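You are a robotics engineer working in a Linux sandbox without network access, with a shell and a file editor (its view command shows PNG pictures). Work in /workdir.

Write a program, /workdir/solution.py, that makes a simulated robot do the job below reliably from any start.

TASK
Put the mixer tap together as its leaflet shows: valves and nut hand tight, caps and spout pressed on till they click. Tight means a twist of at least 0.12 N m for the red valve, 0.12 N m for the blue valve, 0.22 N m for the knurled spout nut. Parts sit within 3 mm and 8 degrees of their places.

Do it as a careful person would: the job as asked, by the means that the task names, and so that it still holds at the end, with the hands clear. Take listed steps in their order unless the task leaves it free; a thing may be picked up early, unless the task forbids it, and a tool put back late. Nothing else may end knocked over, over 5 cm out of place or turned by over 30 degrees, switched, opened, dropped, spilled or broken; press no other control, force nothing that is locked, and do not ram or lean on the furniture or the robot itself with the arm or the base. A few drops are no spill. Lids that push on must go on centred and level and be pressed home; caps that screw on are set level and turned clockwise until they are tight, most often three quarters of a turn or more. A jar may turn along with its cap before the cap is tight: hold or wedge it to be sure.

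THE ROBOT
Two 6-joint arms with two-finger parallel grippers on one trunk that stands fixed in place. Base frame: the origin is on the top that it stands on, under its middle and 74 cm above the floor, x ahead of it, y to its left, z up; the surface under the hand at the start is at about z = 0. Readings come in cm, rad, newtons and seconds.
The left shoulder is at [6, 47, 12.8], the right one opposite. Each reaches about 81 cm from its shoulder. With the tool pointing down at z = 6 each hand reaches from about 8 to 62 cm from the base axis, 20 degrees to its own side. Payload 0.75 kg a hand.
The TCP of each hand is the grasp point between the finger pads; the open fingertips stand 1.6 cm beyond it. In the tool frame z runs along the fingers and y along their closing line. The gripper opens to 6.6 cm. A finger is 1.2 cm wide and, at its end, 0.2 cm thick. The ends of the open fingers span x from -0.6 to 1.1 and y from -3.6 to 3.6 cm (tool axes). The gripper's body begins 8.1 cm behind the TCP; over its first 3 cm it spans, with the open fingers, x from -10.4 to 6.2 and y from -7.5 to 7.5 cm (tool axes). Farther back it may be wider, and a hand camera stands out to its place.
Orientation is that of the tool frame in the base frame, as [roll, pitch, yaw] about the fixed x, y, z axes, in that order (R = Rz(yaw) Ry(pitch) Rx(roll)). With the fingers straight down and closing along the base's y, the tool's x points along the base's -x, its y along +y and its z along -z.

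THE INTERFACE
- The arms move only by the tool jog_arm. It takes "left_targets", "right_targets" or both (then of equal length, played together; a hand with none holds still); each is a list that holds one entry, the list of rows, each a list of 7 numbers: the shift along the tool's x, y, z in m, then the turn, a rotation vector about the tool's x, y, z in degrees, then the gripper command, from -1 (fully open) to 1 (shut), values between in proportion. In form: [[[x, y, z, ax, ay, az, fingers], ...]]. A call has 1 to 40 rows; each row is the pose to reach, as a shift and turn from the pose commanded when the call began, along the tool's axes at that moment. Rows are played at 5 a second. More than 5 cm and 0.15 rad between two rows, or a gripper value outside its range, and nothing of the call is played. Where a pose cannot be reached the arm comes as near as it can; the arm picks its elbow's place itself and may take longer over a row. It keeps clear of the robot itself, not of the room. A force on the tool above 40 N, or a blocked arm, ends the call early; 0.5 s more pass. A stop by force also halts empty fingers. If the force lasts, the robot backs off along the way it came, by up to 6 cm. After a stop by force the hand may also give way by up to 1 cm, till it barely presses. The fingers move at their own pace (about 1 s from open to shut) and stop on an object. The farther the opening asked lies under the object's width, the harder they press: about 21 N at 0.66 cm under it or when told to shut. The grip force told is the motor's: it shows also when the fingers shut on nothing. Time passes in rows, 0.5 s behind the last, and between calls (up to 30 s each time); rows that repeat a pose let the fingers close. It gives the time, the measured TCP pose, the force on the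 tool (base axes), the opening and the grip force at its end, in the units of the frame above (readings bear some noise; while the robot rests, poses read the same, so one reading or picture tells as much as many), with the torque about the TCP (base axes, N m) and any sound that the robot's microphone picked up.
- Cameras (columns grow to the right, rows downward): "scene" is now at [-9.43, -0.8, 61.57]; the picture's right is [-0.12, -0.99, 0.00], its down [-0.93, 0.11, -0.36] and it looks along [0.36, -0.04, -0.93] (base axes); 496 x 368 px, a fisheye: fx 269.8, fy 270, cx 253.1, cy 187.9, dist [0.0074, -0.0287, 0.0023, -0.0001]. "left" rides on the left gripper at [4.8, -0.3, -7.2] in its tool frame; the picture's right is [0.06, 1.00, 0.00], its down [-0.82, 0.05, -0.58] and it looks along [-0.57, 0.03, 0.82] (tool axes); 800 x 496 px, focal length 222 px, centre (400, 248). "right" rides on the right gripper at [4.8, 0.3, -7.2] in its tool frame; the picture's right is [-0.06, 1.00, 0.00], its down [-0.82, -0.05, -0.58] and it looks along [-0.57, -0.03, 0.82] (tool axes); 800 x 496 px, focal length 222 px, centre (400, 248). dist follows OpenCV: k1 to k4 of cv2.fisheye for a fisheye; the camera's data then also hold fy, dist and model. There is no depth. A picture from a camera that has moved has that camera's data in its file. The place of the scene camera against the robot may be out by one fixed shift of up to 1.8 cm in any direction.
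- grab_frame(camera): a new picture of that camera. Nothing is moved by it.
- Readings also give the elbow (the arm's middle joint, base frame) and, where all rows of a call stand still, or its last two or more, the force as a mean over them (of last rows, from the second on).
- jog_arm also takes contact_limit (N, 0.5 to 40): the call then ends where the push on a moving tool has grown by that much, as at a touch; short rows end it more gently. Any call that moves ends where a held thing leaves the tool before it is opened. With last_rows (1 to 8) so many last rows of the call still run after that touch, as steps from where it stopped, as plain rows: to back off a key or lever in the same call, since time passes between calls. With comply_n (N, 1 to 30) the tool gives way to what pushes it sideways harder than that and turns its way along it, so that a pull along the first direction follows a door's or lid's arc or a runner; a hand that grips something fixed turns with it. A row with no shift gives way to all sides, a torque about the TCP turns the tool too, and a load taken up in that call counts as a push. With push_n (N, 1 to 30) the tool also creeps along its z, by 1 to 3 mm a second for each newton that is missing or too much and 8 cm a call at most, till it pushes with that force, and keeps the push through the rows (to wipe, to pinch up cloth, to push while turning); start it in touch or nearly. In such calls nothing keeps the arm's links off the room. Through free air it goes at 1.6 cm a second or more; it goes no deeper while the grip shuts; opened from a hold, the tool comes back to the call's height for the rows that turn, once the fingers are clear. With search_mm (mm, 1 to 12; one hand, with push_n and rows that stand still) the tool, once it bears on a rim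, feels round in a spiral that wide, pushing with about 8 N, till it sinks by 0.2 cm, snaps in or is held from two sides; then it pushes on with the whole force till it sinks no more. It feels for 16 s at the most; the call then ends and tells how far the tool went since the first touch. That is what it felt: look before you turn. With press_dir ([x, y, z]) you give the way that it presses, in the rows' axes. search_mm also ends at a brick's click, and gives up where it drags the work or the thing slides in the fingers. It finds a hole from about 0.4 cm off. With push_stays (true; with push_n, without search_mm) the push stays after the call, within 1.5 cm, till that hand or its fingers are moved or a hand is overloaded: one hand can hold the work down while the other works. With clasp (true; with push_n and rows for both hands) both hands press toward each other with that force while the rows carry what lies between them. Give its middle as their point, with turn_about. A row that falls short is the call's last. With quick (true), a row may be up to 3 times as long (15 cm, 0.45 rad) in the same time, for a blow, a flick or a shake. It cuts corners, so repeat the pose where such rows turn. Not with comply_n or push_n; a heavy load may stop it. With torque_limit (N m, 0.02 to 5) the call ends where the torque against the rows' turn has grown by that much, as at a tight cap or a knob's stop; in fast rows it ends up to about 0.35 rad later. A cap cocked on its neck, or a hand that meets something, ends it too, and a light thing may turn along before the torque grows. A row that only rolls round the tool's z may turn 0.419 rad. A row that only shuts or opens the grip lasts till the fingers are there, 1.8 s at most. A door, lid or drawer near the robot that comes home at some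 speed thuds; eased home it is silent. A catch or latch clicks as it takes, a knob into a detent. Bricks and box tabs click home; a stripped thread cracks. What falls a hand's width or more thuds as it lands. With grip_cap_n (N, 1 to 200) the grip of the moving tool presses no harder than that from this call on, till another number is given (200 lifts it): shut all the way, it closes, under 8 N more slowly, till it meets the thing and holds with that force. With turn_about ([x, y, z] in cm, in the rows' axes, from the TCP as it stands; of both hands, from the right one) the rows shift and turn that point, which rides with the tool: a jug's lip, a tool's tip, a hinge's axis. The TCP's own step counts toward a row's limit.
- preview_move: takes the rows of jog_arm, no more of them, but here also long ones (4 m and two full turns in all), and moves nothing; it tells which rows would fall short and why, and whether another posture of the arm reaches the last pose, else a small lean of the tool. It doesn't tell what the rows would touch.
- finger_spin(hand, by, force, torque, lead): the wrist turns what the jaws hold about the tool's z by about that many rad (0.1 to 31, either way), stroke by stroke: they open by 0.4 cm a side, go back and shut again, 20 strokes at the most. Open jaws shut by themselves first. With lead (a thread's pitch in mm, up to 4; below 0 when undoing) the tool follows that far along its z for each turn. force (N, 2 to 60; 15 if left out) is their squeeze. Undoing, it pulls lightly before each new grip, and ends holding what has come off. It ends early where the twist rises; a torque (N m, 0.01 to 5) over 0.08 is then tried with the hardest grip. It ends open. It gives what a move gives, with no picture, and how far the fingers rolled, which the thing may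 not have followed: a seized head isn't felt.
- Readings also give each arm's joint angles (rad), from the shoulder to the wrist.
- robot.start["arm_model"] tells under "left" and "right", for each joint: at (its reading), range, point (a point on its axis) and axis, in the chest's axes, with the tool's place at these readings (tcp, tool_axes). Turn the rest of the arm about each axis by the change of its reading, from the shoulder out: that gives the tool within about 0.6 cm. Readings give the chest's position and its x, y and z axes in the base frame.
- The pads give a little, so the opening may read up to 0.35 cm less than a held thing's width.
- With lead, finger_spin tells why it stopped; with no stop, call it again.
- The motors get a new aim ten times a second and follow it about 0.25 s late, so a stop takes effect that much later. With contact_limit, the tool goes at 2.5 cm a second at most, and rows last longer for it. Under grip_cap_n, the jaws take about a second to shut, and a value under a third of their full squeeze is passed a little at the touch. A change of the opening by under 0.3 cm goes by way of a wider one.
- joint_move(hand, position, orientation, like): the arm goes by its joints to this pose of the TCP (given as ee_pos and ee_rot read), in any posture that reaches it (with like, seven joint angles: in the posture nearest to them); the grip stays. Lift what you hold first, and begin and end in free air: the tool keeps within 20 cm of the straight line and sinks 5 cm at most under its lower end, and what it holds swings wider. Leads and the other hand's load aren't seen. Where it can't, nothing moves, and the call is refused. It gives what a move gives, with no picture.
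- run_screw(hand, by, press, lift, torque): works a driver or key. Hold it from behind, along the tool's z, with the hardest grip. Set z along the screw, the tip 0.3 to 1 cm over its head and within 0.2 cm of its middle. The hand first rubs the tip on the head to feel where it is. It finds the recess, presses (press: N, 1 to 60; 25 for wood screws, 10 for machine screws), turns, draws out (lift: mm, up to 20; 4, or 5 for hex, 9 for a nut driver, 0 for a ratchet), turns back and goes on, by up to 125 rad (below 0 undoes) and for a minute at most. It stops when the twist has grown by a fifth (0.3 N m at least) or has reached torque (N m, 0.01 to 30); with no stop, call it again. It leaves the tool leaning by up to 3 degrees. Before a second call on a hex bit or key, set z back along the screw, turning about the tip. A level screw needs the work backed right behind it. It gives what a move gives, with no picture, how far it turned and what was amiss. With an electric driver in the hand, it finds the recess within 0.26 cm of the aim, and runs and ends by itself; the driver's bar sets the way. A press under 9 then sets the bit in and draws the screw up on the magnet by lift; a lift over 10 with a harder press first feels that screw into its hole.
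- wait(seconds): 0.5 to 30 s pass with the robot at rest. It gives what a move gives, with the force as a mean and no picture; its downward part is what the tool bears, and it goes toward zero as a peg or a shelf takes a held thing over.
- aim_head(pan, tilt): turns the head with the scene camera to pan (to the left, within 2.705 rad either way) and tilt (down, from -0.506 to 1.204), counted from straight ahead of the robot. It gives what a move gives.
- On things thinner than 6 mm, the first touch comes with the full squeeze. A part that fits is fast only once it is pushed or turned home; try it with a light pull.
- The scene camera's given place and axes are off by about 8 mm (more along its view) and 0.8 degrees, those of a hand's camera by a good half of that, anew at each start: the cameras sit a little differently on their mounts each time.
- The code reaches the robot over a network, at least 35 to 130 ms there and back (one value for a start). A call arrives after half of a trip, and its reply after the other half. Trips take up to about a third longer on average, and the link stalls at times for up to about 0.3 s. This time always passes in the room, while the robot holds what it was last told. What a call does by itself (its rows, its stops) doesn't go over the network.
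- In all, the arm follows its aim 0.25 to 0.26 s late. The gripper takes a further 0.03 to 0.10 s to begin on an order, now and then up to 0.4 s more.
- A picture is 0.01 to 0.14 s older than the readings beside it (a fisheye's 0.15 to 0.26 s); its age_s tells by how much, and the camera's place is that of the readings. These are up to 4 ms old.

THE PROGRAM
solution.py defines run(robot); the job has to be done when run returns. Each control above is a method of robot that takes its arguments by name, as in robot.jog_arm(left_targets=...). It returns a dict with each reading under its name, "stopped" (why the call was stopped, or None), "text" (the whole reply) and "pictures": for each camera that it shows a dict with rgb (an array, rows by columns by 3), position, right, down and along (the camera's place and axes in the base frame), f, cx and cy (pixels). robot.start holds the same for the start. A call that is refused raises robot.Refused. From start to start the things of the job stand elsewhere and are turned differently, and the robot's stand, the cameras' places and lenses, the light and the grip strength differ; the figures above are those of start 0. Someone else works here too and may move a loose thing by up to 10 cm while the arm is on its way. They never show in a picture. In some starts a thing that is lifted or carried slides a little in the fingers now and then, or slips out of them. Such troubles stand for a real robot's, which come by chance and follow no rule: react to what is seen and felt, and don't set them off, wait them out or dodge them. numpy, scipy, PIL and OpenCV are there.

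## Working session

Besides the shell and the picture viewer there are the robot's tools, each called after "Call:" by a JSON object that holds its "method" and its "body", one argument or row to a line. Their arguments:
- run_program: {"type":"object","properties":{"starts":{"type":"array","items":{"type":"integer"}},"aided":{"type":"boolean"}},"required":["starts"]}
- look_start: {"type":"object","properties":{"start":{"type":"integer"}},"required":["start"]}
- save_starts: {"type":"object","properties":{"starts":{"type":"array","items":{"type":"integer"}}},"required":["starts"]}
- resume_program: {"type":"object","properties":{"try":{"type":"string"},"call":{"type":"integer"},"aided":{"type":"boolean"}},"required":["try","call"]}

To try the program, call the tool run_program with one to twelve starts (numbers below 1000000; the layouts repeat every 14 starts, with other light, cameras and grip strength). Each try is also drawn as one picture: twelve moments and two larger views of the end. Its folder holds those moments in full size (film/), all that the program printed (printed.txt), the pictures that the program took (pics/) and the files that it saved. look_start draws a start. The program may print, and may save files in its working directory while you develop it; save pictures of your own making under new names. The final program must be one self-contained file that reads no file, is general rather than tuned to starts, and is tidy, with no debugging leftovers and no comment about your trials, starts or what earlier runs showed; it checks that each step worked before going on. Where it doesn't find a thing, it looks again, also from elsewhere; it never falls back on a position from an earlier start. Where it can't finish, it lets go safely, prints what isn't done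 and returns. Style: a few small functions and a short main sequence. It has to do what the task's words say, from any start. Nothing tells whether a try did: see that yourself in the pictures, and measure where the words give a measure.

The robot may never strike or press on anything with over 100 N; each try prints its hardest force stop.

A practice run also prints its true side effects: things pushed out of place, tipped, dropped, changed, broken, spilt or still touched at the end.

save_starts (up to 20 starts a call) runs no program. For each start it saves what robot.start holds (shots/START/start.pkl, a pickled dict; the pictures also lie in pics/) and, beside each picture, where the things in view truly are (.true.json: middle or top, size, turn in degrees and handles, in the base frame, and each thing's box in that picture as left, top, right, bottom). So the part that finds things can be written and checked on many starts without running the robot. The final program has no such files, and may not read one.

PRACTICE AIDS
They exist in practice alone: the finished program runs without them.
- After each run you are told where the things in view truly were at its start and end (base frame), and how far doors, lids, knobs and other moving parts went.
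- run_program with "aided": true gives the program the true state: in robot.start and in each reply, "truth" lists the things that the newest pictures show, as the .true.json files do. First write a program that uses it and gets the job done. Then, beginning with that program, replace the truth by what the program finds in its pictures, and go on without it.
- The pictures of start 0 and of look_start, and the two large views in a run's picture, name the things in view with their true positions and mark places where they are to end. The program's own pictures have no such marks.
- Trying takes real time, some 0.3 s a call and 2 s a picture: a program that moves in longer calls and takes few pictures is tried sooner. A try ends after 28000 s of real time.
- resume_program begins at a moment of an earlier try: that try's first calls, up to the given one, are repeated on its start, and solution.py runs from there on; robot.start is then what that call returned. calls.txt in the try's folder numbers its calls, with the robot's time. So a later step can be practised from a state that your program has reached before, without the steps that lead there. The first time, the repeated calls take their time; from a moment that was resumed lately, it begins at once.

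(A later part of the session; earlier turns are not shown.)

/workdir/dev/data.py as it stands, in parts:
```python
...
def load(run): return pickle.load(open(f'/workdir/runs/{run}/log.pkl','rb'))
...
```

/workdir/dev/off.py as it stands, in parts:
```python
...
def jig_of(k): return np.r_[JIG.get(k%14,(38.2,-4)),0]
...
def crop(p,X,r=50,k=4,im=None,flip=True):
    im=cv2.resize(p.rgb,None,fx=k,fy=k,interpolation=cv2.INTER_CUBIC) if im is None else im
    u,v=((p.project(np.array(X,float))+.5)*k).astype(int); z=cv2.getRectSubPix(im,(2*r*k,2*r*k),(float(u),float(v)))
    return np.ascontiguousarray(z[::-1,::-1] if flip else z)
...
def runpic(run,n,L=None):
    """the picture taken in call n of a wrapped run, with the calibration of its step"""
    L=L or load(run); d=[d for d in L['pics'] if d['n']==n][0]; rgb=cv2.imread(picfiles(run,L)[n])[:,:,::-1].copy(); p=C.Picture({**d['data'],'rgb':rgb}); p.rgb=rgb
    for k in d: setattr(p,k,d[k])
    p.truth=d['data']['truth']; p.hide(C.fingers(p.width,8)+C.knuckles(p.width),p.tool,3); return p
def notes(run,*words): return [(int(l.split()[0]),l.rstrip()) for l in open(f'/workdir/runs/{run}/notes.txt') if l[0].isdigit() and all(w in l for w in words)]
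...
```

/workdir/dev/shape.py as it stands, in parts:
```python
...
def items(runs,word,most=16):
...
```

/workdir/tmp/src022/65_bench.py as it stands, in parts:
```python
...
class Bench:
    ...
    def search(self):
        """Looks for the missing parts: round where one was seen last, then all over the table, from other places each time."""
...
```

```bash
cd /workdir; for s in 55 56 57 60 65; do echo "== $s"; awk '/STEP spout 0/{f=1} f' runs/022_start$s/notes.txt | grep -v " tap \| located \| down \| width " | cut -c1-170 | head -24; done
```

```text
== 55
935 1636s spout+0: STEP spout 0.00
935 1636s spout+0: LEG 1.48 right [5.04 -22.46 0.49] 9.96
945 1652s spout+0: grip 1.79 [-0.07 0.00 -0.37]
947 1657s spout+0: DROP spout [5.35 -21.82 27.34] | true [12.20 -2.50 -0.40] tilt 96 yaw 94.00
947 1657s spout+0: TROUBLE practice drop
961 1674s spout+0: found spout 0.40 [11.90 -1.34 1.07] 90.06
961 1674s spout+0: LEG inf None [11.90 -1.34 1.07] None
961 1674s spout+0: to table 7.54 right [-23.46 -14.09 1.27] 88.06
970 1698s spout+0: grip 1.81 [-0.10 0.00 -0.23]
975 1710s spout+0: hold 0.32 218 [0.02 0.08 0.06 0.04 0.19 -0.03] | true [-19.00 3.50 2.30] tilt 89 yaw 41.00
990 1737s spout+0: grip 1.82 [-0.18 0.00 -0.16]
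995 1748s spout+0: hold 0.22 245 [-0.44 0.09 0.17 0.18 -1.14 0.60] | true [-4.50 2.10 9.80] tilt 6 yaw -86.00
998 1754s spout+0: hop [0.04 0.05 7.02] | true [-4.40 -0.60 7.70] tilt 6 yaw -85.00
999 1755s spout+0: step [0.04 -0.04 6.49] | true [-4.40 -0.70 7.10] tilt 6 yaw -85.00
1000 1756s spout+0: step [0.03 -0.38 6.45] | true [-4.50 -0.90 7.10] tilt 7 yaw -85.00
1005 1762s spout+0: hop [-0.24 -0.11 6.45] | true [-4.70 -0.70 7.10] tilt 7 yaw -85.00
1010 1768s spout+0: hop [0.22 -0.09 6.52] | true [-4.30 -0.80 7.10] tilt 7 yaw -85.00
1015 1774s spout+0: hop [0.02 0.08 6.51] | true [-4.50 -0.60 7.10] tilt 7 yaw -85.00
1020 1780s spout+0: hop [0.03 -0.16 6.45] | true [-4.40 -0.90 7.10] tilt 7 yaw -85.00
1025 1786s spout+0: hop [-0.10 -0.00 6.48] | true [-4.50 -0.70 7.10] tilt 7 yaw -85.00
1029 1791s spout+0: hold 0.21 246 [0.05 0.03 -0.01 0.40 -0.60 0.17] | true [-4.50 2.10 10.20] tilt 6 yaw -85.00
1032 1796s spout+0: hop [-0.17 0.01 6.85] | true [-4.60 -0.60 7.50] tilt 6 yaw -85.00
1033 1797s spout+0: step [-0.13 -0.05 6.48] | true [-4.60 -0.60 7.10] tilt 6 yaw -86.00
1034 1798s spout+0: step [-0.10 -0.28 6.47] | true [-4.60 -0.70 7.10] tilt 7 yaw -85.00
== 56
1017 1663s spout+0: STEP spout 0.00
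1017 1663s spout+0: LEG 0.88 right [5.03 -22.42 0.50] 0.03
1026 1676s spout+0: grip 1.83 [-0.16 0.00 -0.01]
1028 1680s spout+0: DROP spout [5.21 -21.11 27.58] | true [15.70 -3.90 -0.80] tilt 99 yaw 101.00
1028 1680s spout+0: TROUBLE practice drop
1146 1881s spout+0: TROUBLE the spout is not to be found
1265 2089s spout+0: TROUBLE the spout is not to be found
1332 2206s spout+0: found spout 0.23 [24.18 20.49 1.26] 89.99
1332 2206s spout+0: LEG 1983.79 left [24.18 20.49 1.26] 123.99
1332 2206s spout+0: to table 1440.54 left [-31.09 27.46 1.27] 87.99
1332 2206s spout+0: TROUBLE no hand can get at the spout
1334 2215s spout+0: LEG 1983.79 left [24.18 20.49 1.26] 123.99
1334 2215s spout+0: to table 1440.54 left [-31.09 27.46 1.27] 87.99
1334 2215s spout+0: TROUBLE no hand can get at the spout
1336 2220s spout+0: LEG 1983.79 left [24.18 20.49 1.26] 123.99
1336 2220s spout+0: to table 1440.54 left [-31.09 27.46 1.27] 87.99
1336 2220s spout+0: TROUBLE no hand can get at the spout
1338 2225s spout+0: LEG 1983.79 left [24.18 20.49 1.26] 123.99
1338 2225s spout+0: to table 1440.54 left [-31.09 27.46 1.27] 87.99
1338 2225s spout+0: TROUBLE no hand can get at the spout
1340 2230s spout+0: LEG 1983.79 left [24.18 20.49 1.26] 123.99
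1340 2230s spout+0: to table 1440.54 left [-31.09 27.46 1.27] 87.99
1340 2230s spout+0: TROUBLE no hand can get at the spout
1342 2236s spout+0: LEG 1983.79 left [24.18 20.49 1.26] 123.99
== 57
984 1557s spout+0: STEP spout 0.00
984 1557s spout+0: LEG 1.51 right [5.06 -22.53 0.50] 9.91
993 1569s spout+0: grip 1.83 [-0.12 0.00 -0.26]
995 1573s spout+0: DROP spout [5.26 -20.98 27.51] | true [24.00 -2.60 -0.30] tilt 90 yaw 168.00
995 1573s spout+0: TROUBLE practice drop
1009 1591s spout+0: found spout 0.37 [27.81 -47.41 1.16] 89.99
1009 1591s spout+0: LEG inf None [27.81 -47.41 1.16] None
1009 1591s spout+0: to table inf
1009 1591s spout+0: TROUBLE no hand can get at the spout
1011 1601s spout+0: LEG inf None [27.81 -47.41 1.16] None
1011 1601s spout+0: to table inf
1011 1601s spout+0: TROUBLE no hand can get at the spout
1013 1604s spout+0: LEG inf None [27.81 -47.41 1.16] None
1013 1604s spout+0: to table inf
1013 1604s spout+0: TROUBLE no hand can get at the spout
1015 1607s spout+0: LEG inf None [27.81 -47.41 1.16] None
1015 1607s spout+0: to table inf
1015 1607s spout+0: TROUBLE no hand can get at the spout
1017 1609s spout+0: LEG inf None [27.81 -47.41 1.16] None
1017 1609s spout+0: to table inf
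1017 1609s spout+0: TROUBLE no hand can get at the spout
1019 1612s spout+0: LEG inf None [27.81 -47.41 1.16] None
1019 1612s spout+0: to table inf
1019 1612s spout+0: TROUBLE no hand can get at the spout
== 60
934 1575s spout+0: STEP spout 0.00
934 1575s spout+0: LEG 1.39 right [5.03 -22.39 0.56] 9.98
943 1589s spout+0: grip 1.79 [-0.11 0.00 -0.26]
945 1594s spout+0: DROP spout [5.14 -19.27 27.45] | true [31.30 -4.40 -2.20] tilt 106 yaw 37.00
945 1594s spout+0: TROUBLE practice drop
959 1612s spout+0: found spout 0.46 [33.22 -42.03 1.18] 90.14
959 1612s spout+0: LEG inf None [33.22 -42.03 1.18] None
959 1612s spout+0: to table inf
959 1612s spout+0: TROUBLE no hand can get at the spout
961 1621s spout+0: LEG inf None [33.22 -42.03 1.18] None
961 1621s spout+0: to table inf
961 1621s spout+0: TROUBLE no hand can get at the spout
963 1624s spout+0: LEG inf None [33.22 -42.03 1.18] None
963 1624s spout+0: to table inf
963 1624s spout+0: TROUBLE no hand can get at the spout
965 1627s spout+0: LEG inf None [33.22 -42.03 1.18] None
965 1627s spout+0: to table inf
965 1627s spout+0: TROUBLE no hand can get at the spout
967 1630s spout+0: LEG inf None [33.22 -42.03 1.18] None
967 1630s spout+0: to table inf
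967 1630s spout+0: TROUBLE no hand can get at the spout
969 1633s spout+0: LEG inf None [33.22 -42.03 1.18] None
969 1633s spout+0: to table inf
969 1633s spout+0: TROUBLE no hand can get at the spout
== 65
2588 5114s spout+0: STEP spout 0.00
2588 5114s spout+0: LEG 0.70 right [5.02 -22.50 0.59] 0.07
2597 5126s spout+0: grip 1.81 [-0.04 0.00 -0.15]
2599 5130s spout+0: DROP spout [5.11 -21.76 27.50] | true [14.90 -4.40 0.20] tilt 93 yaw 89.00
2599 5130s spout+0: TROUBLE practice drop
2665 5246s spout+0: found spout 0.25 [23.48 17.98 1.34] 90.00
2665 5246s spout+0: LEG 1562.62 left [23.48 17.98 1.34] 144.00
2665 5246s spout+0: to table 1059.69 left [-23.14 23.54 1.50] 92.00
2665 5246s spout+0: TROUBLE no hand can get at the spout
2667 5260s spout+0: LEG 1562.62 left [23.48 17.98 1.34] 144.00
2667 5260s spout+0: to table 1059.69 left [-23.14 23.54 1.50] 92.00
2667 5260s spout+0: TROUBLE no hand can get at the spout
2669 5268s spout+0: LEG 1562.62 left [23.48 17.98 1.34] 144.00
2669 5268s spout+0: to table 1059.69 left [-23.14 23.54 1.50] 92.00
2669 5268s spout+0: TROUBLE no hand can get at the spout
2671 5275s spout+0: LEG 1562.62 left [23.48 17.98 1.34] 144.00
2671 5275s spout+0: to table 1059.69 left [-23.14 23.54 1.50] 92.00
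2671 5275s spout+0: TROUBLE no hand can get at the spout
2673 5282s spout+0: LEG 1562.62 left [23.48 17.98 1.34] 144.00
2673 5282s spout+0: to table 1059.69 left [-23.14 23.54 1.50] 92.00
2673 5282s spout+0: TROUBLE no hand can get at the spout
2675 5288s spout+0: LEG 1562.62 left [23.48 17.98 1.34] 144.00
2675 5288s spout+0: to table 1059.69 left [-23.14 23.54 1.50] 92.00
2675 5288s spout+0: TROUBLE no hand can get at the spout
```

```bash
cd /workdir; f(){ awk -v a=$2 -v b=$3 '$1+0>=a && $1+0<=b' runs/022_start$1/notes.txt | grep -v " tap \| located \| down \| width " | cut -c1-175 | head -$4; }; echo == 58 ring; f 58 216 2242 32; echo == 64 valve; f 64 378 1690 22; echo == 65 plate; f 65 95 877 50
```

```text
== 58 ring
216 358s ring+9: DROP seal ring [7.61 18.59 11.79] | true [9.00 0.80 1.50] tilt 0 yaw -90.00
216 358s ring+9: TROUBLE practice drop
281 462s ring+9: found seal ring 0.43 [9.73 25.08 0.35] 0.00
281 462s ring+9: LEG 5.97 left [9.73 25.08 0.35] 0.00
286 483s ring+9: TROUBLE the seal ring is not where it was
351 591s ring+9: found seal ring 0.41 [9.74 25.09 0.35] 0.00
351 591s ring+9: LEG 6.53 left [9.74 25.09 0.35] 0.00
355 609s ring+9: TROUBLE the seal ring is not where it was
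421 718s ring+9: found seal ring 0.42 [9.74 25.10 0.36] 0.00
421 718s ring+9: LEG 6.62 left [9.74 25.10 0.36] 0.00
426 738s ring+9: TROUBLE the seal ring is not where it was
491 843s ring+9: found seal ring 0.41 [9.77 25.17 0.35] 0.00
491 843s ring+9: LEG 6.98 left [9.77 25.17 0.35] 0.00
502 877s ring+9: TROUBLE the fingers missed the seal ring
505 881s ring+9: LEG 8.60 left [9.63 25.43 0.28] 0.00
508 891s ring+9: TROUBLE the seal ring is not where it was
625 1098s ring+9: LEG 11.93 left [8.95 31.20 1.46] 0.00
635 1122s ring+9: grip 3.25 [0.09 0.00 0.00]
639 1128s ring+9: hold 0.42 119 [-0.11 0.03 -0.05 -0.09 -0.66 0.01] | true [1.30 -2.10 8.00] tilt 10 yaw -150.00
642 1132s ring+9: hop [-0.00 0.01 6.17] | true [0.00 0.10 6.20] tilt 10 yaw -150.00
648 1138s ring+9: seen 0.50 [0.05 0.04 0.02 -0.66 0.26 -0.00] | true [0.10 0.00 6.10] tilt 0 yaw -151.00
648 1138s ring+0: STEP seal ring 0.00
763 1339s ring+0: LEG inf None [8.96 18.78 1.45] None
763 1339s ring+0: to table 11.55 left [-12.00 12.00 0.00] 0.00
773 1365s ring+0: grip 3.24 [-0.03 0.00 0.00]
777 1372s ring+0: hold 0.76 118 [0.01 0.01 0.02 0.02 0.29 -0.03] | true [-12.00 3.10 2.20] tilt 0 yaw -165.00
793 1398s ring+0: grip 3.25 [-0.13 0.00 0.00]
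797 1404s ring+0: hold 0.64 116 [0.02 0.01 0.06 -0.01 0.44 -0.01] | true [1.30 2.10 8.40] tilt 1 yaw -180.00
801 1409s ring+0: hop [-0.03 -0.02 6.25] | true [0.00 -0.10 6.30] tilt 1 yaw -180.00
804 1412s ring+0: hop [-0.01 -0.01 6.12] | true [0.00 -0.10 6.10] tilt 1 yaw 180.00
811 1419s ring+0: seen 0.47 [0.04 -0.00 -0.10 0.10 0.40 0.00] | true [0.00 -0.10 6.10] tilt 0 yaw 180.00
811 1419s ring-9: STEP seal ring -9.00
== 64 valve
378 590s valve+9: DROP red valve [-15.90 -15.95 13.99] | true [-15.70 -2.80 -1.00] tilt 56 yaw -80.00
378 590s valve+9: TROUBLE practice drop
497 800s valve+9: TROUBLE the red valve is not to be found
616 1022s valve+9: TROUBLE the red valve is not to be found
735 1244s valve+9: TROUBLE the red valve is not to be found
854 1470s valve+9: TROUBLE the red valve is not to be found
973 1691s valve+9: TROUBLE the red valve is not to be found
1093 1912s valve+9: TROUBLE the red valve is not to be found
1212 2130s valve+9: TROUBLE the red valve is not to be found
1331 2347s valve+9: TROUBLE the red valve is not to be found
1450 2567s valve+9: TROUBLE the red valve is not to be found
1569 2787s valve+9: TROUBLE the red valve is not to be found
1688 3001s valve+9: TROUBLE the red valve is not to be found
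1690 3010s valve+9: FAILED the red valve could not be fitted
1690 3010s valve-9: STEP blue valve -9.00
== 65 plate
95 190s plate+0: DROP cover plate [-0.15 2.53 12.63] | true [-10.10 -0.80 0.00] tilt 180 yaw 94.00
95 190s plate+0: TROUBLE practice drop
101 196s plate+0: seen 0.19 [0.36 0.21 0.80 -0.28 -0.47 0.51] | true [-10.10 -0.80 0.00] tilt 180 yaw 94.00
105 198s plate+0: seen 0.22 [-0.03 0.26 -0.09 9.21 11.95 -0.34] | true [-10.10 -0.80 0.00] tilt 180 yaw 94.00
117 217s plate+0: found cover plate 0.36 [-9.75 -0.76 -0.00] 0.03
117 217s plate+0: LEG 7.32 right [-9.75 -0.76 -0.00] 9.99
119 224s plate+0: TROUBLE the cover plate is not where it was
125 231s plate+0: seen 0.21 [0.36 0.18 0.82 0.00 -0.72 0.24] | true [-13.90 2.30 0.00] tilt 180 yaw 93.00
129 234s plate+0: seen 0.22 [-0.01 0.27 -0.03 8.71 11.67 -0.36] | true [-13.90 2.30 0.00] tilt 180 yaw 93.00
141 252s plate+0: found cover plate 0.48 [-13.89 -6.66 0.10] 0.12
141 252s plate+0: LEG 1.12 right [-13.89 -6.66 0.10] 0.12
150 265s plate+0: grip 5.19 [-0.16 0.00 -0.08]
153 270s plate+0: hold 0.45 305 [0.06 -0.03 0.04 -0.04 -0.56 0.86] | true [0.00 2.70 8.30] tilt 179 yaw 89.00
158 277s plate+0: hop [0.40 0.26 5.97] | true [0.40 0.50 6.10] tilt 180 yaw 90.00
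159 287s plate+0: search [-0.04 -0.27 3.14] | true [0.00 -0.10 3.40] tilt 180 yaw 90.00
164 294s plate+0: hop [-0.05 -0.13 3.17] | true [0.00 0.10 3.40] tilt 179 yaw 90.00
165 310s plate+0: search [-0.10 0.05 2.79] | true [-0.10 0.10 3.40] tilt 180 yaw 90.00
172 316s plate+0: seen 0.54 [-0.13 -0.03 1.01 -0.41 1.77 0.03] | true [-0.10 0.10 3.40] tilt 180 yaw 90.00
176 319s plate+0: seen 0.63 [0.24 -0.09 0.19 -5.28 -10.27 -0.55] | true [-0.10 0.10 3.40] tilt 180 yaw 90.00
176 319s plate+0: TROUBLE the cover plate does not sit on its place
178 324s plate+0: LEG 11.60 right [0.24 -0.09 2.71] 17.79
187 336s plate+0: grip 5.16 [0.10 0.00 -0.23]
191 341s plate+0: hold 0.29 321 [-0.07 0.04 -0.01 -0.11 2.58 0.53] | true [0.00 2.80 6.80] tilt 166 yaw 93.00
197 350s plate+0: hop [0.17 -0.10 4.85] | true [0.40 0.10 5.20] tilt 168 yaw 91.00
198 357s plate+0: search [0.09 -0.24 3.72] | true [0.50 0.00 4.10] tilt 153 yaw 90.00
203 364s plate+0: hop [0.08 -0.17 3.72] | true [0.50 0.10 4.10] tilt 153 yaw 90.00
204 372s plate+0: search [-0.06 -0.06 2.93] | true [0.50 0.10 4.00] tilt 151 yaw 90.00
210 379s plate+0: seen 0.51 [0.18 0.04 1.30 -0.00 -0.64 0.04] | true [0.50 0.10 4.00] tilt 151 yaw 90.00
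214 382s plate+0: seen 0.51 [0.24 0.08 1.29 0.05 -4.80 0.01] | true [0.50 0.10 4.00] tilt 151 yaw 90.00
214 382s plate+0: TROUBLE the cover plate does not sit on its place
216 387s plate+0: LEG 3.56 right [0.24 0.08 3.81] 11.05
226 403s plate+0: grip 4.96 [-0.00 0.00 -0.11]
230 408s plate+0: hold 0.26 316 [0.01 -0.08 0.16 -0.12 -0.44 0.40] | true [0.50 -2.10 7.70] tilt 147 yaw 91.00
236 417s plate+0: hop [0.19 0.16 5.12] | true [0.50 0.70 5.80] tilt 134 yaw 90.00
237 428s plate+0: search [-0.14 0.05 4.79] | true [0.40 0.70 6.30] tilt 124 yaw 90.00
243 436s plate+0: hop [-0.24 -0.01 5.04] | true [0.00 0.60 6.50] tilt 118 yaw 91.00
244 453s plate+0: search [-0.20 0.14 4.92] | true [0.00 0.60 6.50] tilt 120 yaw 91.00
248 459s plate+0: hop [0.33 0.16 6.43] | true [0.90 0.90 6.50] tilt 92 yaw 91.00
249 476s plate+0: search [-0.13 -0.07 6.39] | true [0.60 0.80 6.50] tilt 90 yaw 90.00
252 480s plate+0: hop [-0.08 0.28 6.42] | true [0.50 1.00 6.50] tilt 92 yaw 90.00
253 497s plate+0: search [-0.09 0.14 6.38] | true [0.60 1.10 6.50] tilt 90 yaw 91.00
256 500s plate+0: hop [-0.18 0.06 6.43] | true [0.40 0.90 6.50] tilt 91 yaw 92.00
257 517s plate+0: search [-0.14 -0.15 6.38] | true [0.60 0.80 6.50] tilt 90 yaw 88.00
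260 521s plate+0: hop [-0.06 0.25 6.42] | true [0.50 1.10 6.50] tilt 92 yaw 91.00
261 538s plate+0: search [-0.13 0.13 6.40] | true [0.60 1.20 6.50] tilt 90 yaw 91.00
266 544s plate+0: hold 0.22 149 [-0.21 0.12 1.12 -0.17 -0.34 0.16] | true [0.80 -1.70 8.40] tilt 91 yaw 90.00
272 552s plate+0: hop [0.05 0.39 5.25] | true [0.70 1.30 6.50] tilt 91 yaw 92.00
273 569s plate+0: search [-0.38 0.66 5.24] | true [0.30 1.70 6.50] tilt 90 yaw 91.00
280 578s plate+0: hop [-0.20 -0.07 5.25] | true [0.40 0.80 6.50] tilt 91 yaw 91.00
281 595s plate+0: search [-0.47 0.43 5.26] | true [0.10 1.40 6.50] tilt 91 yaw 91.00
```

```bash
cd /workdir; grep -h "lost what it held" runs/017*/notes.txt runs/018*/notes.txt runs/019*/notes.txt runs/02[012]*/notes.txt -H | cut -c1-120; echo; grep -H "spout+0: seen" runs/02[01]*/notes.txt | cut -c6-170
```

```text
runs/020_start30/notes.txt:317 530s valve+9: TROUBLE the right hand lost what it held
runs/020_start33/notes.txt:117 216s plate+0: TROUBLE the right hand lost what it held
runs/020_start33/notes.txt:144 262s plate+0: TROUBLE the left hand lost what it held
runs/020_start38/notes.txt:590 986s shroud-9: TROUBLE the right hand lost what it held
runs/021_start44/notes.txt:299 472s valve+9: TROUBLE the right hand lost what it held
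runs/021_start49/notes.txt:584 877s nut+0: TROUBLE the right hand lost what it held
runs/022_start60/notes.txt:796 1348s handle-9: TROUBLE the left hand lost what it held
runs/022_start61/notes.txt:438 648s valve+9: TROUBLE the left hand lost what it held
runs/022_start61/notes.txt:2176 4444s shroud-9: TROUBLE the right hand lost what it held

020_start28/notes.txt:820 1270s spout+0: seen 0.43 [0.06 -0.09 -0.07 -0.83 -0.60 -1.97] | true [-4.70 0.10 5.10] tilt 0 yaw -91.00
020_start29/notes.txt:772 1218s spout+0: seen 0.43 [0.15 0.05 -0.11 0.19 -1.51 0.06] | true [-4.70 0.00 5.10] tilt 0 yaw -90.00
020_start30/notes.txt:1598 2357s spout+0: seen 0.16 [0.33 0.12 1.14 0.41 -0.16 -3.09] | true [0.80 -0.40 -5.60] tilt 38 yaw -109.00
020_start30/notes.txt:1602 2360s spout+0: seen 0.16 [-0.15 0.47 2.27 0.88 -0.30 45.57] | true [0.80 -0.30 -5.70] tilt 38 yaw -108.00
020_start30/notes.txt:1608 2371s spout+0: seen 0.07 [-0.42 -0.13 2.28 -0.37 0.42 -3.43] | true [0.80 -0.30 -5.70] tilt 38 yaw -108.00
020_start30/notes.txt:1612 2374s spout+0: seen 0.11 [-3.07 1.17 0.73 8.83 18.86 -2.18] | true [0.80 -0.30 -5.70] tilt 38 yaw -108.00
020_start32/notes.txt:780 1307s spout+0: seen 0.42 [0.10 -0.01 -0.04 0.07 -0.98 -0.03] | true [-4.70 0.00 5.10] tilt 0 yaw -90.00
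020_start36/notes.txt:705 1161s spout+0: seen 0.39 [-0.50 -0.01 0.16 -0.02 1.22 0.05] | true [-4.70 0.00 5.10] tilt 0 yaw -90.00
020_start37/notes.txt:779 1204s spout+0: seen 0.46 [0.12 -0.04 -0.08 -0.25 -0.93 -1.70] | true [-4.70 0.10 5.10] tilt 0 yaw -92.00
020_start39/notes.txt:712 1154s spout+0: seen 0.44 [0.21 -0.03 -0.07 0.11 -1.26 -1.35] | true [-4.70 0.10 5.10] tilt 0 yaw -91.00
020_start41/notes.txt:718 1127s spout+0: seen 0.41 [0.17 0.01 -0.12 -0.28 -1.85 -0.15] | true [-4.70 0.00 5.10] tilt 0 yaw -90.00
021_start42/notes.txt:671 1122s spout+0: seen 0.45 [0.07 -0.05 -0.01 -0.13 -0.82 -0.33] | true [-4.70 0.00 5.10] tilt 0 yaw -91.00
021_start43/notes.txt:946 1452s spout+0: seen 0.37 [-0.44 0.18 0.18 0.03 1.07 0.16] | true [-4.70 0.00 5.10] tilt 0 yaw -90.00
021_start44/notes.txt:741 1182s spout+0: seen 0.45 [0.17 -0.03 -0.06 -0.48 -1.00 -1.11] | true [-4.70 0.10 5.10] tilt 0 yaw -91.00
021_start45/notes.txt:672 1130s spout+0: seen 0.45 [0.16 -0.01 -0.10 -0.39 -1.30 -0.04] | true [-4.70 0.10 5.10] tilt 0 yaw -90.00
021_start46/notes.txt:767 1233s spout+0: seen 0.41 [0.21 -0.06 -0.03 0.35 -1.49 -0.61] | true [-4.70 0.10 5.10] tilt 0 yaw -91.00
021_start47/notes.txt:726 1196s spout+0: seen 0.45 [0.15 0.06 -0.03 0.17 -1.74 0.23] | true [-4.70 0.00 5.10] tilt 0 yaw -90.00
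021_start48/notes.txt:738 1159s spout+0: seen 0.38 [0.15 -0.01 -0.11 -0.34 -1.48 -0.30] | true [-4.70 0.00 5.10] tilt 0 yaw -90.00
021_start50/notes.txt:760 1263s spout+0: seen 0.40 [0.20 0.11 -0.13 0.60 -1.62 0.83] | true [-4.70 -0.10 5.10] tilt 0 yaw -89.00
021_start51/notes.txt:733 1175s spout+0: seen 0.38 [0.27 -0.12 -0.04 -0.58 -0.12 0.66] | true [-4.70 0.00 5.10] tilt 0 yaw -89.00
021_start52/notes.txt:810 1328s spout+0: seen 0.50 [0.16 -0.05 -0.07 -0.29 -1.20 -0.07] | true [-4.70 0.00 5.10] tilt 0 yaw -90.00
021_start53/notes.txt:750 1193s spout+0: seen 0.37 [0.14 0.02 -0.07 0.16 -0.88 0.15] | true [-4.70 0.00 5.10] tilt 0 yaw -90.00grep: runs/017*/notes.txt: No such file or directory
grep: runs/018*/notes.txt: No such file or directory
grep: runs/019*/notes.txt: No such file or directory
```

```bash
cd /workdir; python - <<'E'
import glob,re,collections
R=collections.defaultdict(list)
for d in sorted(glob.glob('runs/022_*')):
    L=[l.rstrip() for l in open(d+'/notes.txt') if l[0].isdigit()]
    for i,l in enumerate(L):
        if 'DROP' in l or 'lost what it held' in l:
            t0=int(l.split()[1][:-1]); k=l.split()[2].rstrip(':').split('+')[0].split('-')[0]
            nxt=next((m for m in L[i+1:] if ' STEP ' in m or 'FAILED' in m),L[-1])
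            tr=sum('TROUBLE' in m for m in L[i+1:L.index(nxt)])
            m=re.search(r'tilt (\d+)',l)
            R[k].append(f"{d[-2:]}:{'F' if 'FAILED' in nxt else ''}{int(nxt.split()[1][:-1])-t0}s/t{m[1] if m else 'real'}/{tr}")
for k,v in R.items(): print(k,' '.join(v))
E
f(){ awk -v a=$2 -v b=$3 '$1+0>=a && $1+0<=b' runs/022_start$1/notes.txt | grep -v " tap \| located \| down \| width " | cut -c1-175 | head -$4; }; echo == 58 ring; f 58 811 2242 14; echo == 55;  f 55 705 935 70 | grep -v " hop \| step "
```

```text
plate 54:62s/t0/1 65:896s/t180/6
seat 54:64s/t0/1 55:62s/t37/1 56:183s/t93/1 58:63s/t13/1 59:65s/t0/1 60:81s/t0/1 63:63s/t0/1 64:76s/t0/1 65:F421s/t90/12
limiter 54:68s/t0/1 57:72s/t0/1 59:67s/t180/1 62:63s/t0/1 63:137s/t90/1
ring 54:219s/t0/2 58:780s/t0/6 59:54s/t0/1 59:92s/t0/1 64:62s/t0/1 65:90s/t0/1
nut 54:154s/t0/1 55:159s/t0/1 56:150s/t0/1 57:214s/t180/1 58:408s/t178/1 59:F2973s/t122/12 60:161s/t0/1 61:F2972s/t171/12 63:163s/t0/1 64:410s/t180/1
shroud 54:75s/t0/1 55:196s/t0/1 55:311s/t90/2 56:154s/t0/1 58:336s/t0/1 61:92s/treal/0 62:79s/t90/1 62:151s/t90/1 63:62s/t90/1
cap 54:54s/t0/1 56:61s/t0/1 56:50s/t0/1 57:86s/t85/1 59:54s/t0/1 59:58s/t0/1 60:52s/t0/1 61:65s/t0/1 63:63s/t0/1
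spout 54:107s/t78/1 55:F286s/t96/12 56:F579s/t99/12 57:F57s/t90/12 58:357s/t92/1 60:F57s/t106/12 62:118s/t99/1 63:157s/t94/1 64:F1691s/t112/12 65:F200s/t93/12
valve 55:183s/t104/1 56:203s/t104/1 57:160s/t0/1 57:145s/t0/1 60:226s/t104/1 60:186s/t101/1 61:196s/treal/0 61:185s/t104/1 62:207s/t104/1 64:F2420s/t56/12 65:F2151s/t104/12 65:574s/t104/2
handle 58:250s/t180/1 59:54s/t175/1 59:91s/t180/1 60:102s/treal/0 61:150s/t0/2 62:62s/t0/1 63:59s/t179/1 64:530s/t0/2
== 58 ring
811 1419s ring+0: seen 0.47 [0.04 -0.00 -0.10 0.10 0.40 0.00] | true [0.00 -0.10 6.10] tilt 0 yaw 180.00
811 1419s ring-9: STEP seal ring -9.00
928 1620s ring-9: TROUBLE the seal ring is not to be found
1047 1832s ring-9: TROUBLE the seal ring is not to be found
1167 2044s ring-9: TROUBLE the seal ring is not to be found
1286 2257s ring-9: TROUBLE the seal ring is not to be found
1405 2466s ring-9: TROUBLE the seal ring is not to be found
1524 2676s ring-9: TROUBLE the seal ring is not to be found
1643 2886s ring-9: TROUBLE the seal ring is not to be found
1763 3094s ring-9: TROUBLE the seal ring is not to be found
1882 3306s ring-9: TROUBLE the seal ring is not to be found
2001 3515s ring-9: TROUBLE the seal ring is not to be found
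2120 3727s ring-9: TROUBLE the seal ring is not to be found
2240 3938s ring-9: TROUBLE the seal ring is not to be found
== 55
705 1209s shroud-9: reversed 0.35 0.30
709 1214s shroud-9: grip 4.17 [0.00 0.00 0.02]
711 1219s shroud-9: DROP valve shroud [-14.62 33.60 9.33] | true [-13.30 -1.70 -0.50] tilt 90 yaw -144.00
711 1219s shroud-9: TROUBLE practice drop
725 1237s shroud-9: found valve shroud 0.39 [5.03 0.89 6.08] 91.00
725 1237s shroud-9: LEG 64.63 right [5.03 0.89 6.08] 61.00
725 1237s shroud-9: to table 64.70 right [-17.12 0.54 0.40] 9.00
728 1274s shroud-9: TROUBLE the valve shroud is not where it was
794 1404s shroud-9: found valve shroud 0.34 [-14.80 45.24 2.26] 91.01
794 1404s shroud-9: LEG 10.32 left [-14.80 45.24 2.26] 91.01
794 1404s shroud-9: to table 2.78 left [-13.16 27.69 0.88] 23.01
800 1445s shroud-9: reversed 0.35 0.26
804 1451s shroud-9: grip 4.12 [0.01 0.00 -0.07]
808 1460s shroud-9: hold 0.37 196 [0.03 -0.01 0.05 0.00 -0.47 -0.11] | true [-12.30 0.90 1.80] tilt 24 yaw -61.00
812 1466s shroud-9: to table 0.13 left [-15.00 7.00 0.00] 0.00
818 1476s shroud-9: reversed 0.36 0.21
822 1481s shroud-9: grip 4.25 [-0.10 0.00 -0.17]
825 1484s shroud-9: hold 0.32 152 [-0.05 0.01 0.17 0.09 0.20 0.00] | true [-15.10 -1.80 2.00] tilt 0 yaw -98.00
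835 1503s shroud-9: reversed 0.50 0.30
839 1508s shroud-9: grip 4.28 [-0.09 0.00 -0.15]
842 1513s shroud-9: hold 0.46 155 [-0.02 0.02 0.03 0.03 0.15 -0.01] | true [0.60 2.30 13.30] tilt 0 yaw -97.00
856 1530s shroud-9: seen 0.56 [0.21 0.06 0.03 0.70 -0.83 0.00] | true [0.00 0.00 3.80] tilt 0 yaw -97.00
856 1530s handle+9: STEP cross handle 9.00
856 1530s handle+9: LEG 0.93 left [-21.45 16.20 -0.02] 0.00
866 1547s handle+9: grip 2.49 [0.00 0.00 -0.02]
870 1556s handle+9: hold 0.37 172 [0.05 0.03 -0.08 -0.01 -0.24 0.03] | true [-1.60 -1.70 13.20] tilt 1 yaw 0.00
885 1572s handle+9: seen 0.35 [-0.04 -0.04 0.04 -2.35 -0.73 0.34] | true [0.00 0.00 8.80] tilt 0 yaw 0.00
885 1572s handle-9: STEP cross handle -9.00
885 1572s handle-9: LEG inf None [40.21 24.50 -0.02] None
885 1572s handle-9: to table inf
885 1572s handle-9: TROUBLE no hand can get at the cross handle
887 1575s handle-9: LEG inf None [40.21 24.50 -0.02] None
887 1575s handle-9: to table inf
887 1575s handle-9: TROUBLE no hand can get at the cross handle
889 1576s handle-9: LEG inf None [40.21 24.50 -0.02] None
889 1576s handle-9: to table inf
889 1576s handle-9: TROUBLE no hand can get at the cross handle
891 1578s handle-9: LEG inf None [40.21 24.50 -0.02] None
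891 1578s handle-9: to table inf
891 1578s handle-9: TROUBLE no hand can get at the cross handle
893 1580s handle-9: LEG inf None [40.21 24.50 -0.02] None
893 1580s handle-9: to table inf
893 1580s handle-9: TROUBLE no hand can get at the cross handle
895 1582s handle-9: LEG inf None [40.21 24.50 -0.02] None
895 1582s handle-9: to table inf
895 1582s handle-9: TROUBLE no hand can get at the cross handle
897 1584s handle-9: LEG inf None [40.21 24.50 -0.02] None
897 1584s handle-9: to table inf
897 1584s handle-9: TROUBLE no hand can get at the cross handle
899 1586s handle-9: LEG inf None [40.21 24.50 -0.02] None
899 1586s handle-9: to table inf
899 1586s handle-9: TROUBLE no hand can get at the cross handle
901 1588s handle-9: LEG inf None [40.21 24.50 -0.02] None
901 1588s handle-9: to table inf
901 1588s handle-9: TROUBLE no hand can get at the cross handle
903 1589s handle-9: LEG inf None [40.21 24.50 -0.02] None
903 1589s handle-9: to table inf
903 1589s handle-9: TROUBLE no hand can get at the cross handle
905 1591s handle-9: LEG inf None [40.21 24.50 -0.02] None
905 1591s handle-9: to table inf
905 1591s handle-9: TROUBLE no hand can get at the cross handle
```

```bash
cd /workdir/dev; export OMP_NUM_THREADS=1 OPENBLAS_NUM_THREADS=1; cat > offq.py <<'E'
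from off import *
def show(run,n0,n1,name,out):
    L=load(run); J=jig_of(int(run.split('start')[1])); best=[]
    for d in L['pics']:
        if n0<=d['n']<=n1:
            for t in d['data']['truth']:
                if t['name']==name: best.append((d['n'],tuple(np.round(np.array(t['centre'])-J,1)),t['tilt'],t['yaw'],d))
    seen={}
    for n,c,ti,ya,d in best: seen.setdefault((c,ti),[]).append((n,d))
    for k,v in seen.items(): print(run,name,k,len(v))
    return L,seen
ims=[]
for run,n0,n1,name in ('022_start58',930,1047,'seal ring'),('022_start65',900,1100,'red valve'),('022_start64',400,500,'red valve'),('022_start56',1030,1146,'swan neck spout'):
    L,seen=show(run,n0,n1,name,'')
    (c,ti),v=[(k,v) for k,v in seen.items() if name!='seal ring' or k[0][2]<5][0]
    v.sort(key=lambda e:np.linalg.norm(e[1]['pose'][:3,3]-c-np.array([0,0,10])))
    row=[]
    for n,d in v[:3]:
        p=runpic(run,n,L); row.append(cv2.resize(crop(p,c,r=60 if 'spout' not in name else 150,k=3),(300,300)))
    ims.append(np.hstack(row))
cv2.imwrite('/workdir/tmp/q.png',np.vstack(ims)[:,:,::-1])
E
python offq.py
```

```text
022_start58 seal ring ((np.float64(0.1), np.float64(9.0), np.float64(6.3)), 0) 54
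022_start58 seal ring ((np.float64(10.1), np.float64(24.8), np.float64(2.1)), 90) 54
022_start58 seal ring ((np.float64(0.0), np.float64(-0.1), np.float64(6.3)), 0) 54
022_start65 red valve ((np.float64(-15.4), np.float64(-9.1), np.float64(8.5)), 6) 1
022_start65 red valve ((np.float64(-15.6), np.float64(-9.0), np.float64(8.5)), 0) 84
022_start64 red valve ((np.float64(-15.7), np.float64(-20.8), np.float64(2.5)), 56) 46
022_start56 swan neck spout ((np.float64(15.7), np.float64(-21.9), np.float64(6.6)), 99) 54Traceback (most recent call last):
  File "/workdir/dev/offq.py", line 21, in <module>
    cv2.imwrite('/workdir/tmp/q.png',np.vstack(ims)[:,:,::-1])
                                     ~~~~~~~~~^^^^^
    return _nx.concatenate(arrs, 0, dtype=dtype, casting=casting)
           ~~~~~~~~~~~~~~~^^^^^^^^^^^^^^^^^^^^^^^^^^^^^^^^^^^^^^^
ValueError: all the input array dimensions except for the concatenation axis must match exactly, but along dimension 1, the array at index 0 has size 900 and the array at index 1 has size 300
```

View /workdir/tmp/q.png

```text
The path /workdir/tmp/q.png does not exist. Please provide a valid path.
```

```bash
cd /workdir/dev; export OMP_NUM_THREADS=1 OPENBLAS_NUM_THREADS=1; ls ../runs/022_start55 ../runs/022_start61; cat > offq.py <<'E'
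from off import *
for run in '022_start55','022_start61':
    L=load(run); J=jig_of(int(run.split('start')[1])); last={}
    for c in L['calls']:
        for t in c['r'].get('truth',[]) or []:
            if t['name'] in {k for k in ['cover plate','valve seat','flow limiter','seal ring','red valve','blue valve','knurled spout nut','valve shroud','cross handle','red index cap','blue index cap','swan neck spout']}: continue
            p=np.array(t['centre'])-J; k=t['name']
            if k not in last: print(run,c['n'],'first',k,p.round(1),t.get('size'))
            elif min(np.linalg.norm(p-q) for q in last[k])>.5: print(run,c['n'],k,p.round(1))
            last.setdefault(k,[]).append(p)
E
python offq.py | head -40
```

```text
../runs/022_start55:
calls.txt
film
film.png
log.pkl
notes.txt
pics
printed.txt
solution.py

../runs/022_start61:
calls.txt
film
film.png
log.pkl
notes.txt
pics
printed.txt
solution.py
022_start55 139 first short peg [-13.   53.4   4.4] [1.2, 1.2, 8.0]
022_start55 291 short peg [-8.  53.4  4.4]
022_start55 291 first peg tip [-13.   40.5   1. ] [2.0, 2.0, 1.9]
022_start55 291 peg tip [-13.   46.5   1. ]
022_start55 357 first pink collar [-14.  -60.    1.4] [4.6, 4.6, 2.8]
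022_start55 357 first green collar [ -4.  -60.    1.4] [4.6, 4.6, 2.8]
022_start55 357 first green baby bottle [-15.  -69.    5.9] [5.2, 5.2, 11.8]
022_start55 357 first yellow collar [  6.  -60.    1.4] [4.6, 4.6, 2.8]
022_start55 373 first mixer tap leaflet [28.8  5.5 13.3] [42.0, 19.3, 26.5]
022_start55 373 first cutlery pot [ 1.  43.4  4.3] [9.1, 12.4, 8.5]
022_start55 623 first long peg [ 2.  53.4  6.7] [1.2, 1.2, 12.5]
022_start55 650 short peg [-3.  53.4  4.4]
022_start55 711 peg tip [-4.3 37.8  1. ]
022_start55 711 peg tip [-12.4  47.1   1. ]
022_start55 721 short peg [-13.   58.2   4.4]
022_start55 746 long peg [ 2.  58.2  6.7]
022_start55 981 first yellow baby bottle [ -5.  -69.    5.9] [5.2, 5.2, 11.8]
022_start61 7 first short peg [-8.  53.4  4.4] [1.2, 1.2, 8.0]
022_start61 7 first long peg [ 2.  53.4  6.7] [1.2, 1.2, 12.5]
022_start61 8 long peg [ 2.  58.2  6.7]
022_start61 21 first peg tip [-13.   40.5   1. ] [2.0, 2.0, 1.9]
022_start61 23 peg tip [-13.   46.5   1. ]
022_start61 23 short peg [-13.   53.4   4.4]
022_start61 31 first pink collar [-14.  -60.    1.4] [4.6, 4.6, 2.8]
022_start61 32 first mixer tap leaflet [28.6  3.6 13.3] [42.0, 19.3, 26.5]
022_start61 37 first cutlery pot [ 1.  43.4  4.3] [9.1, 12.4, 8.5]
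022_start61 457 short peg [-3.  53.4  4.4]
022_start61 475 first green collar [ -4.  -60.    1.4] [4.6, 4.6, 2.8]
022_start61 475 first yellow collar [  6.  -60.    1.4] [4.6, 4.6, 2.8]
022_start61 475 first green baby bottle [-15.  -69.    5.9] [5.2, 5.2, 11.8]
022_start61 475 first yellow baby bottle [ -5.  -69.    5.9] [5.2, 5.2, 11.8]
022_start61 705 first pot divider [ 7.5 55.8  5.3] [5.0, 0.4, 9.8]
022_start61 893 short peg [-13.   58.2   4.4]
022_start61 1823 short peg [-3.  58.2  4.4]
```

```bash
cd /workdir/dev; export OMP_NUM_THREADS=1 OPENBLAS_NUM_THREADS=1; cat harness.py | head -60; cat > offq.py <<'E'
from off import *
ims=[]
for run,n0,n1,name,r in ('022_start58',930,1047,'seal ring',50),('022_start64',400,500,'red valve',60),('022_start56',1030,1146,'swan neck spout',170),('022_start65',2600,2665,'swan neck spout',170),('022_start64',3064,3080,'swan neck spout',170):
    L=load(run); J=jig_of(int(run.split('start')[1])); v=[]
    for d in L['pics']:
        if n0<=d['n']<=n1:
            for t in d['data']['truth']:
                if t['name']==name and (name!='seal ring' or t['centre'][2]<5): v.append((d['n'],d,np.array(t['centre'])-J,t))
    v.sort(key=lambda e:np.linalg.norm(e[1]['pose'][:3,3]-e[2]-np.array([0,0,10])))
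    print(run,v[0][2].round(1),{k:v[0][3][k] for k in ('tilt','yaw')},[e[0] for e in v[:3]])
    ims.append(np.vstack([cv2.resize(crop(runpic(run,n,L),c,r=r,k=2),(260,260),interpolation=cv2.INTER_AREA) for n,d,c,t in v[:3]]))
cv2.imwrite('/workdir/tmp/q.png',np.hstack(ims)[:,:,::-1])
E
python offq.py
```

```text
"""dev only: logging proxy round the robot"""
import pickle, time, traceback, os, re, copy
import numpy as np, cv2
import core as C
cv2.setNumThreads(1)
np.set_printoptions(precision=2,suppress=True,linewidth=200)
JIG_AT={0:(33.2,-4),6:(33.2,-4),2:(33.2,-9),7:(33.2,-9),9:(33.2,-9),10:(38.2,-14)}
START=int((re.findall(r'start(\d+)',os.getcwd()) or [0])[0]); JIGAT=np.r_[JIG_AT.get(START%14,(38.2,-4)),0]
CALLS=[]; PICS=[]; TRUTH={}; S=dict(n=0,t=0,tag='')
class Proxy:
    def __init__(s,robot): s._r=robot; s.start=robot.start; s.Refused=robot.Refused; s.note('start',{},robot.start)
    def note(s,name,kw,r):
        S['t']=r.get('time',S['t']); S['last']=r
        for t in r.get('truth',[]): TRUTH[t['name'],tuple(t['centre'])]=t
        for c,p in r.get('pictures',{}).items(): p['file']=os.getcwd()+f"/pics/{S['n']:03d}_{c}.png"; p['truth']=r.get('truth')
        CALLS.append(dict(n=S['n'],name=name,kw=kw,tag=S['tag'],r={k:v for k,v in r.items() if k!='pictures'}))
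    def __getattr__(s,name):
        def call(**kw):
            try: r=getattr(s._r,name)(**kw)
            except s.Refused as e: print('REFUSED',name,e); raise
            S['n']+=1; s.note(name,kw,r); return r
        return call
_init=C.Picture.__init__
def init(s,data):
    _init(s,data); s.file=data.get('file'); s.tag=S['tag']; s.truth=data.get('truth'); s.data={k:v for k,v in data.items() if k!='rgb'}
C.Picture.__init__=init
_look=C.Arm.look
def look(s,*a,**k):
    p=_look(s,*a,**k); PICS.append(dict(data=p.data,tag=p.tag,hand=s.name,joints=p.joints,width=p.width,pose=p.pose,tool=s.pose,n=S['n'])); return p
C.Arm.look=look
def strip(a): return {k:v for k,v in vars(a).items() if k not in('robot','part')}
def dump(**extra): pickle.dump(dict(calls=CALLS,pics=PICS,truth=TRUTH,**extra),open('log.pkl','wb'))
NOTES=[]
def note(*a):
    f=lambda x:'%.2f'%x if isinstance(x,(float,np.floating)) else '['+' '.join('%.2f'%v for v in x)+']' if isinstance(x,np.ndarray) else str(x)
    NOTES.append(f"{S['n']} {S['t']:.0f}s {S['tag']}: "+' '.join(map(f,a))); open('notes.txt','a').write(NOTES[-1]+'\n')
C.note=note
022_start58 [10.1 24.8  2.1] {'tilt': 90, 'yaw': -79.0} [952, 1004, 954]
022_start64 [-15.7 -20.8   2.5] {'tilt': 56, 'yaw': -80.0} [488, 438, 436]
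022_start56 [ 15.7 -21.9   6.6] {'tilt': 99, 'yaw': 101.0} [1034, 1032, 1042]
022_start65 [ 14.9 -22.4   6.7] {'tilt': 93, 'yaw': 89.0} [2603, 2605, 2613]
022_start64 [9.  2.3 1.2] {'tilt': 92, 'yaw': 32.0} [3075, 3067, 3077]
```

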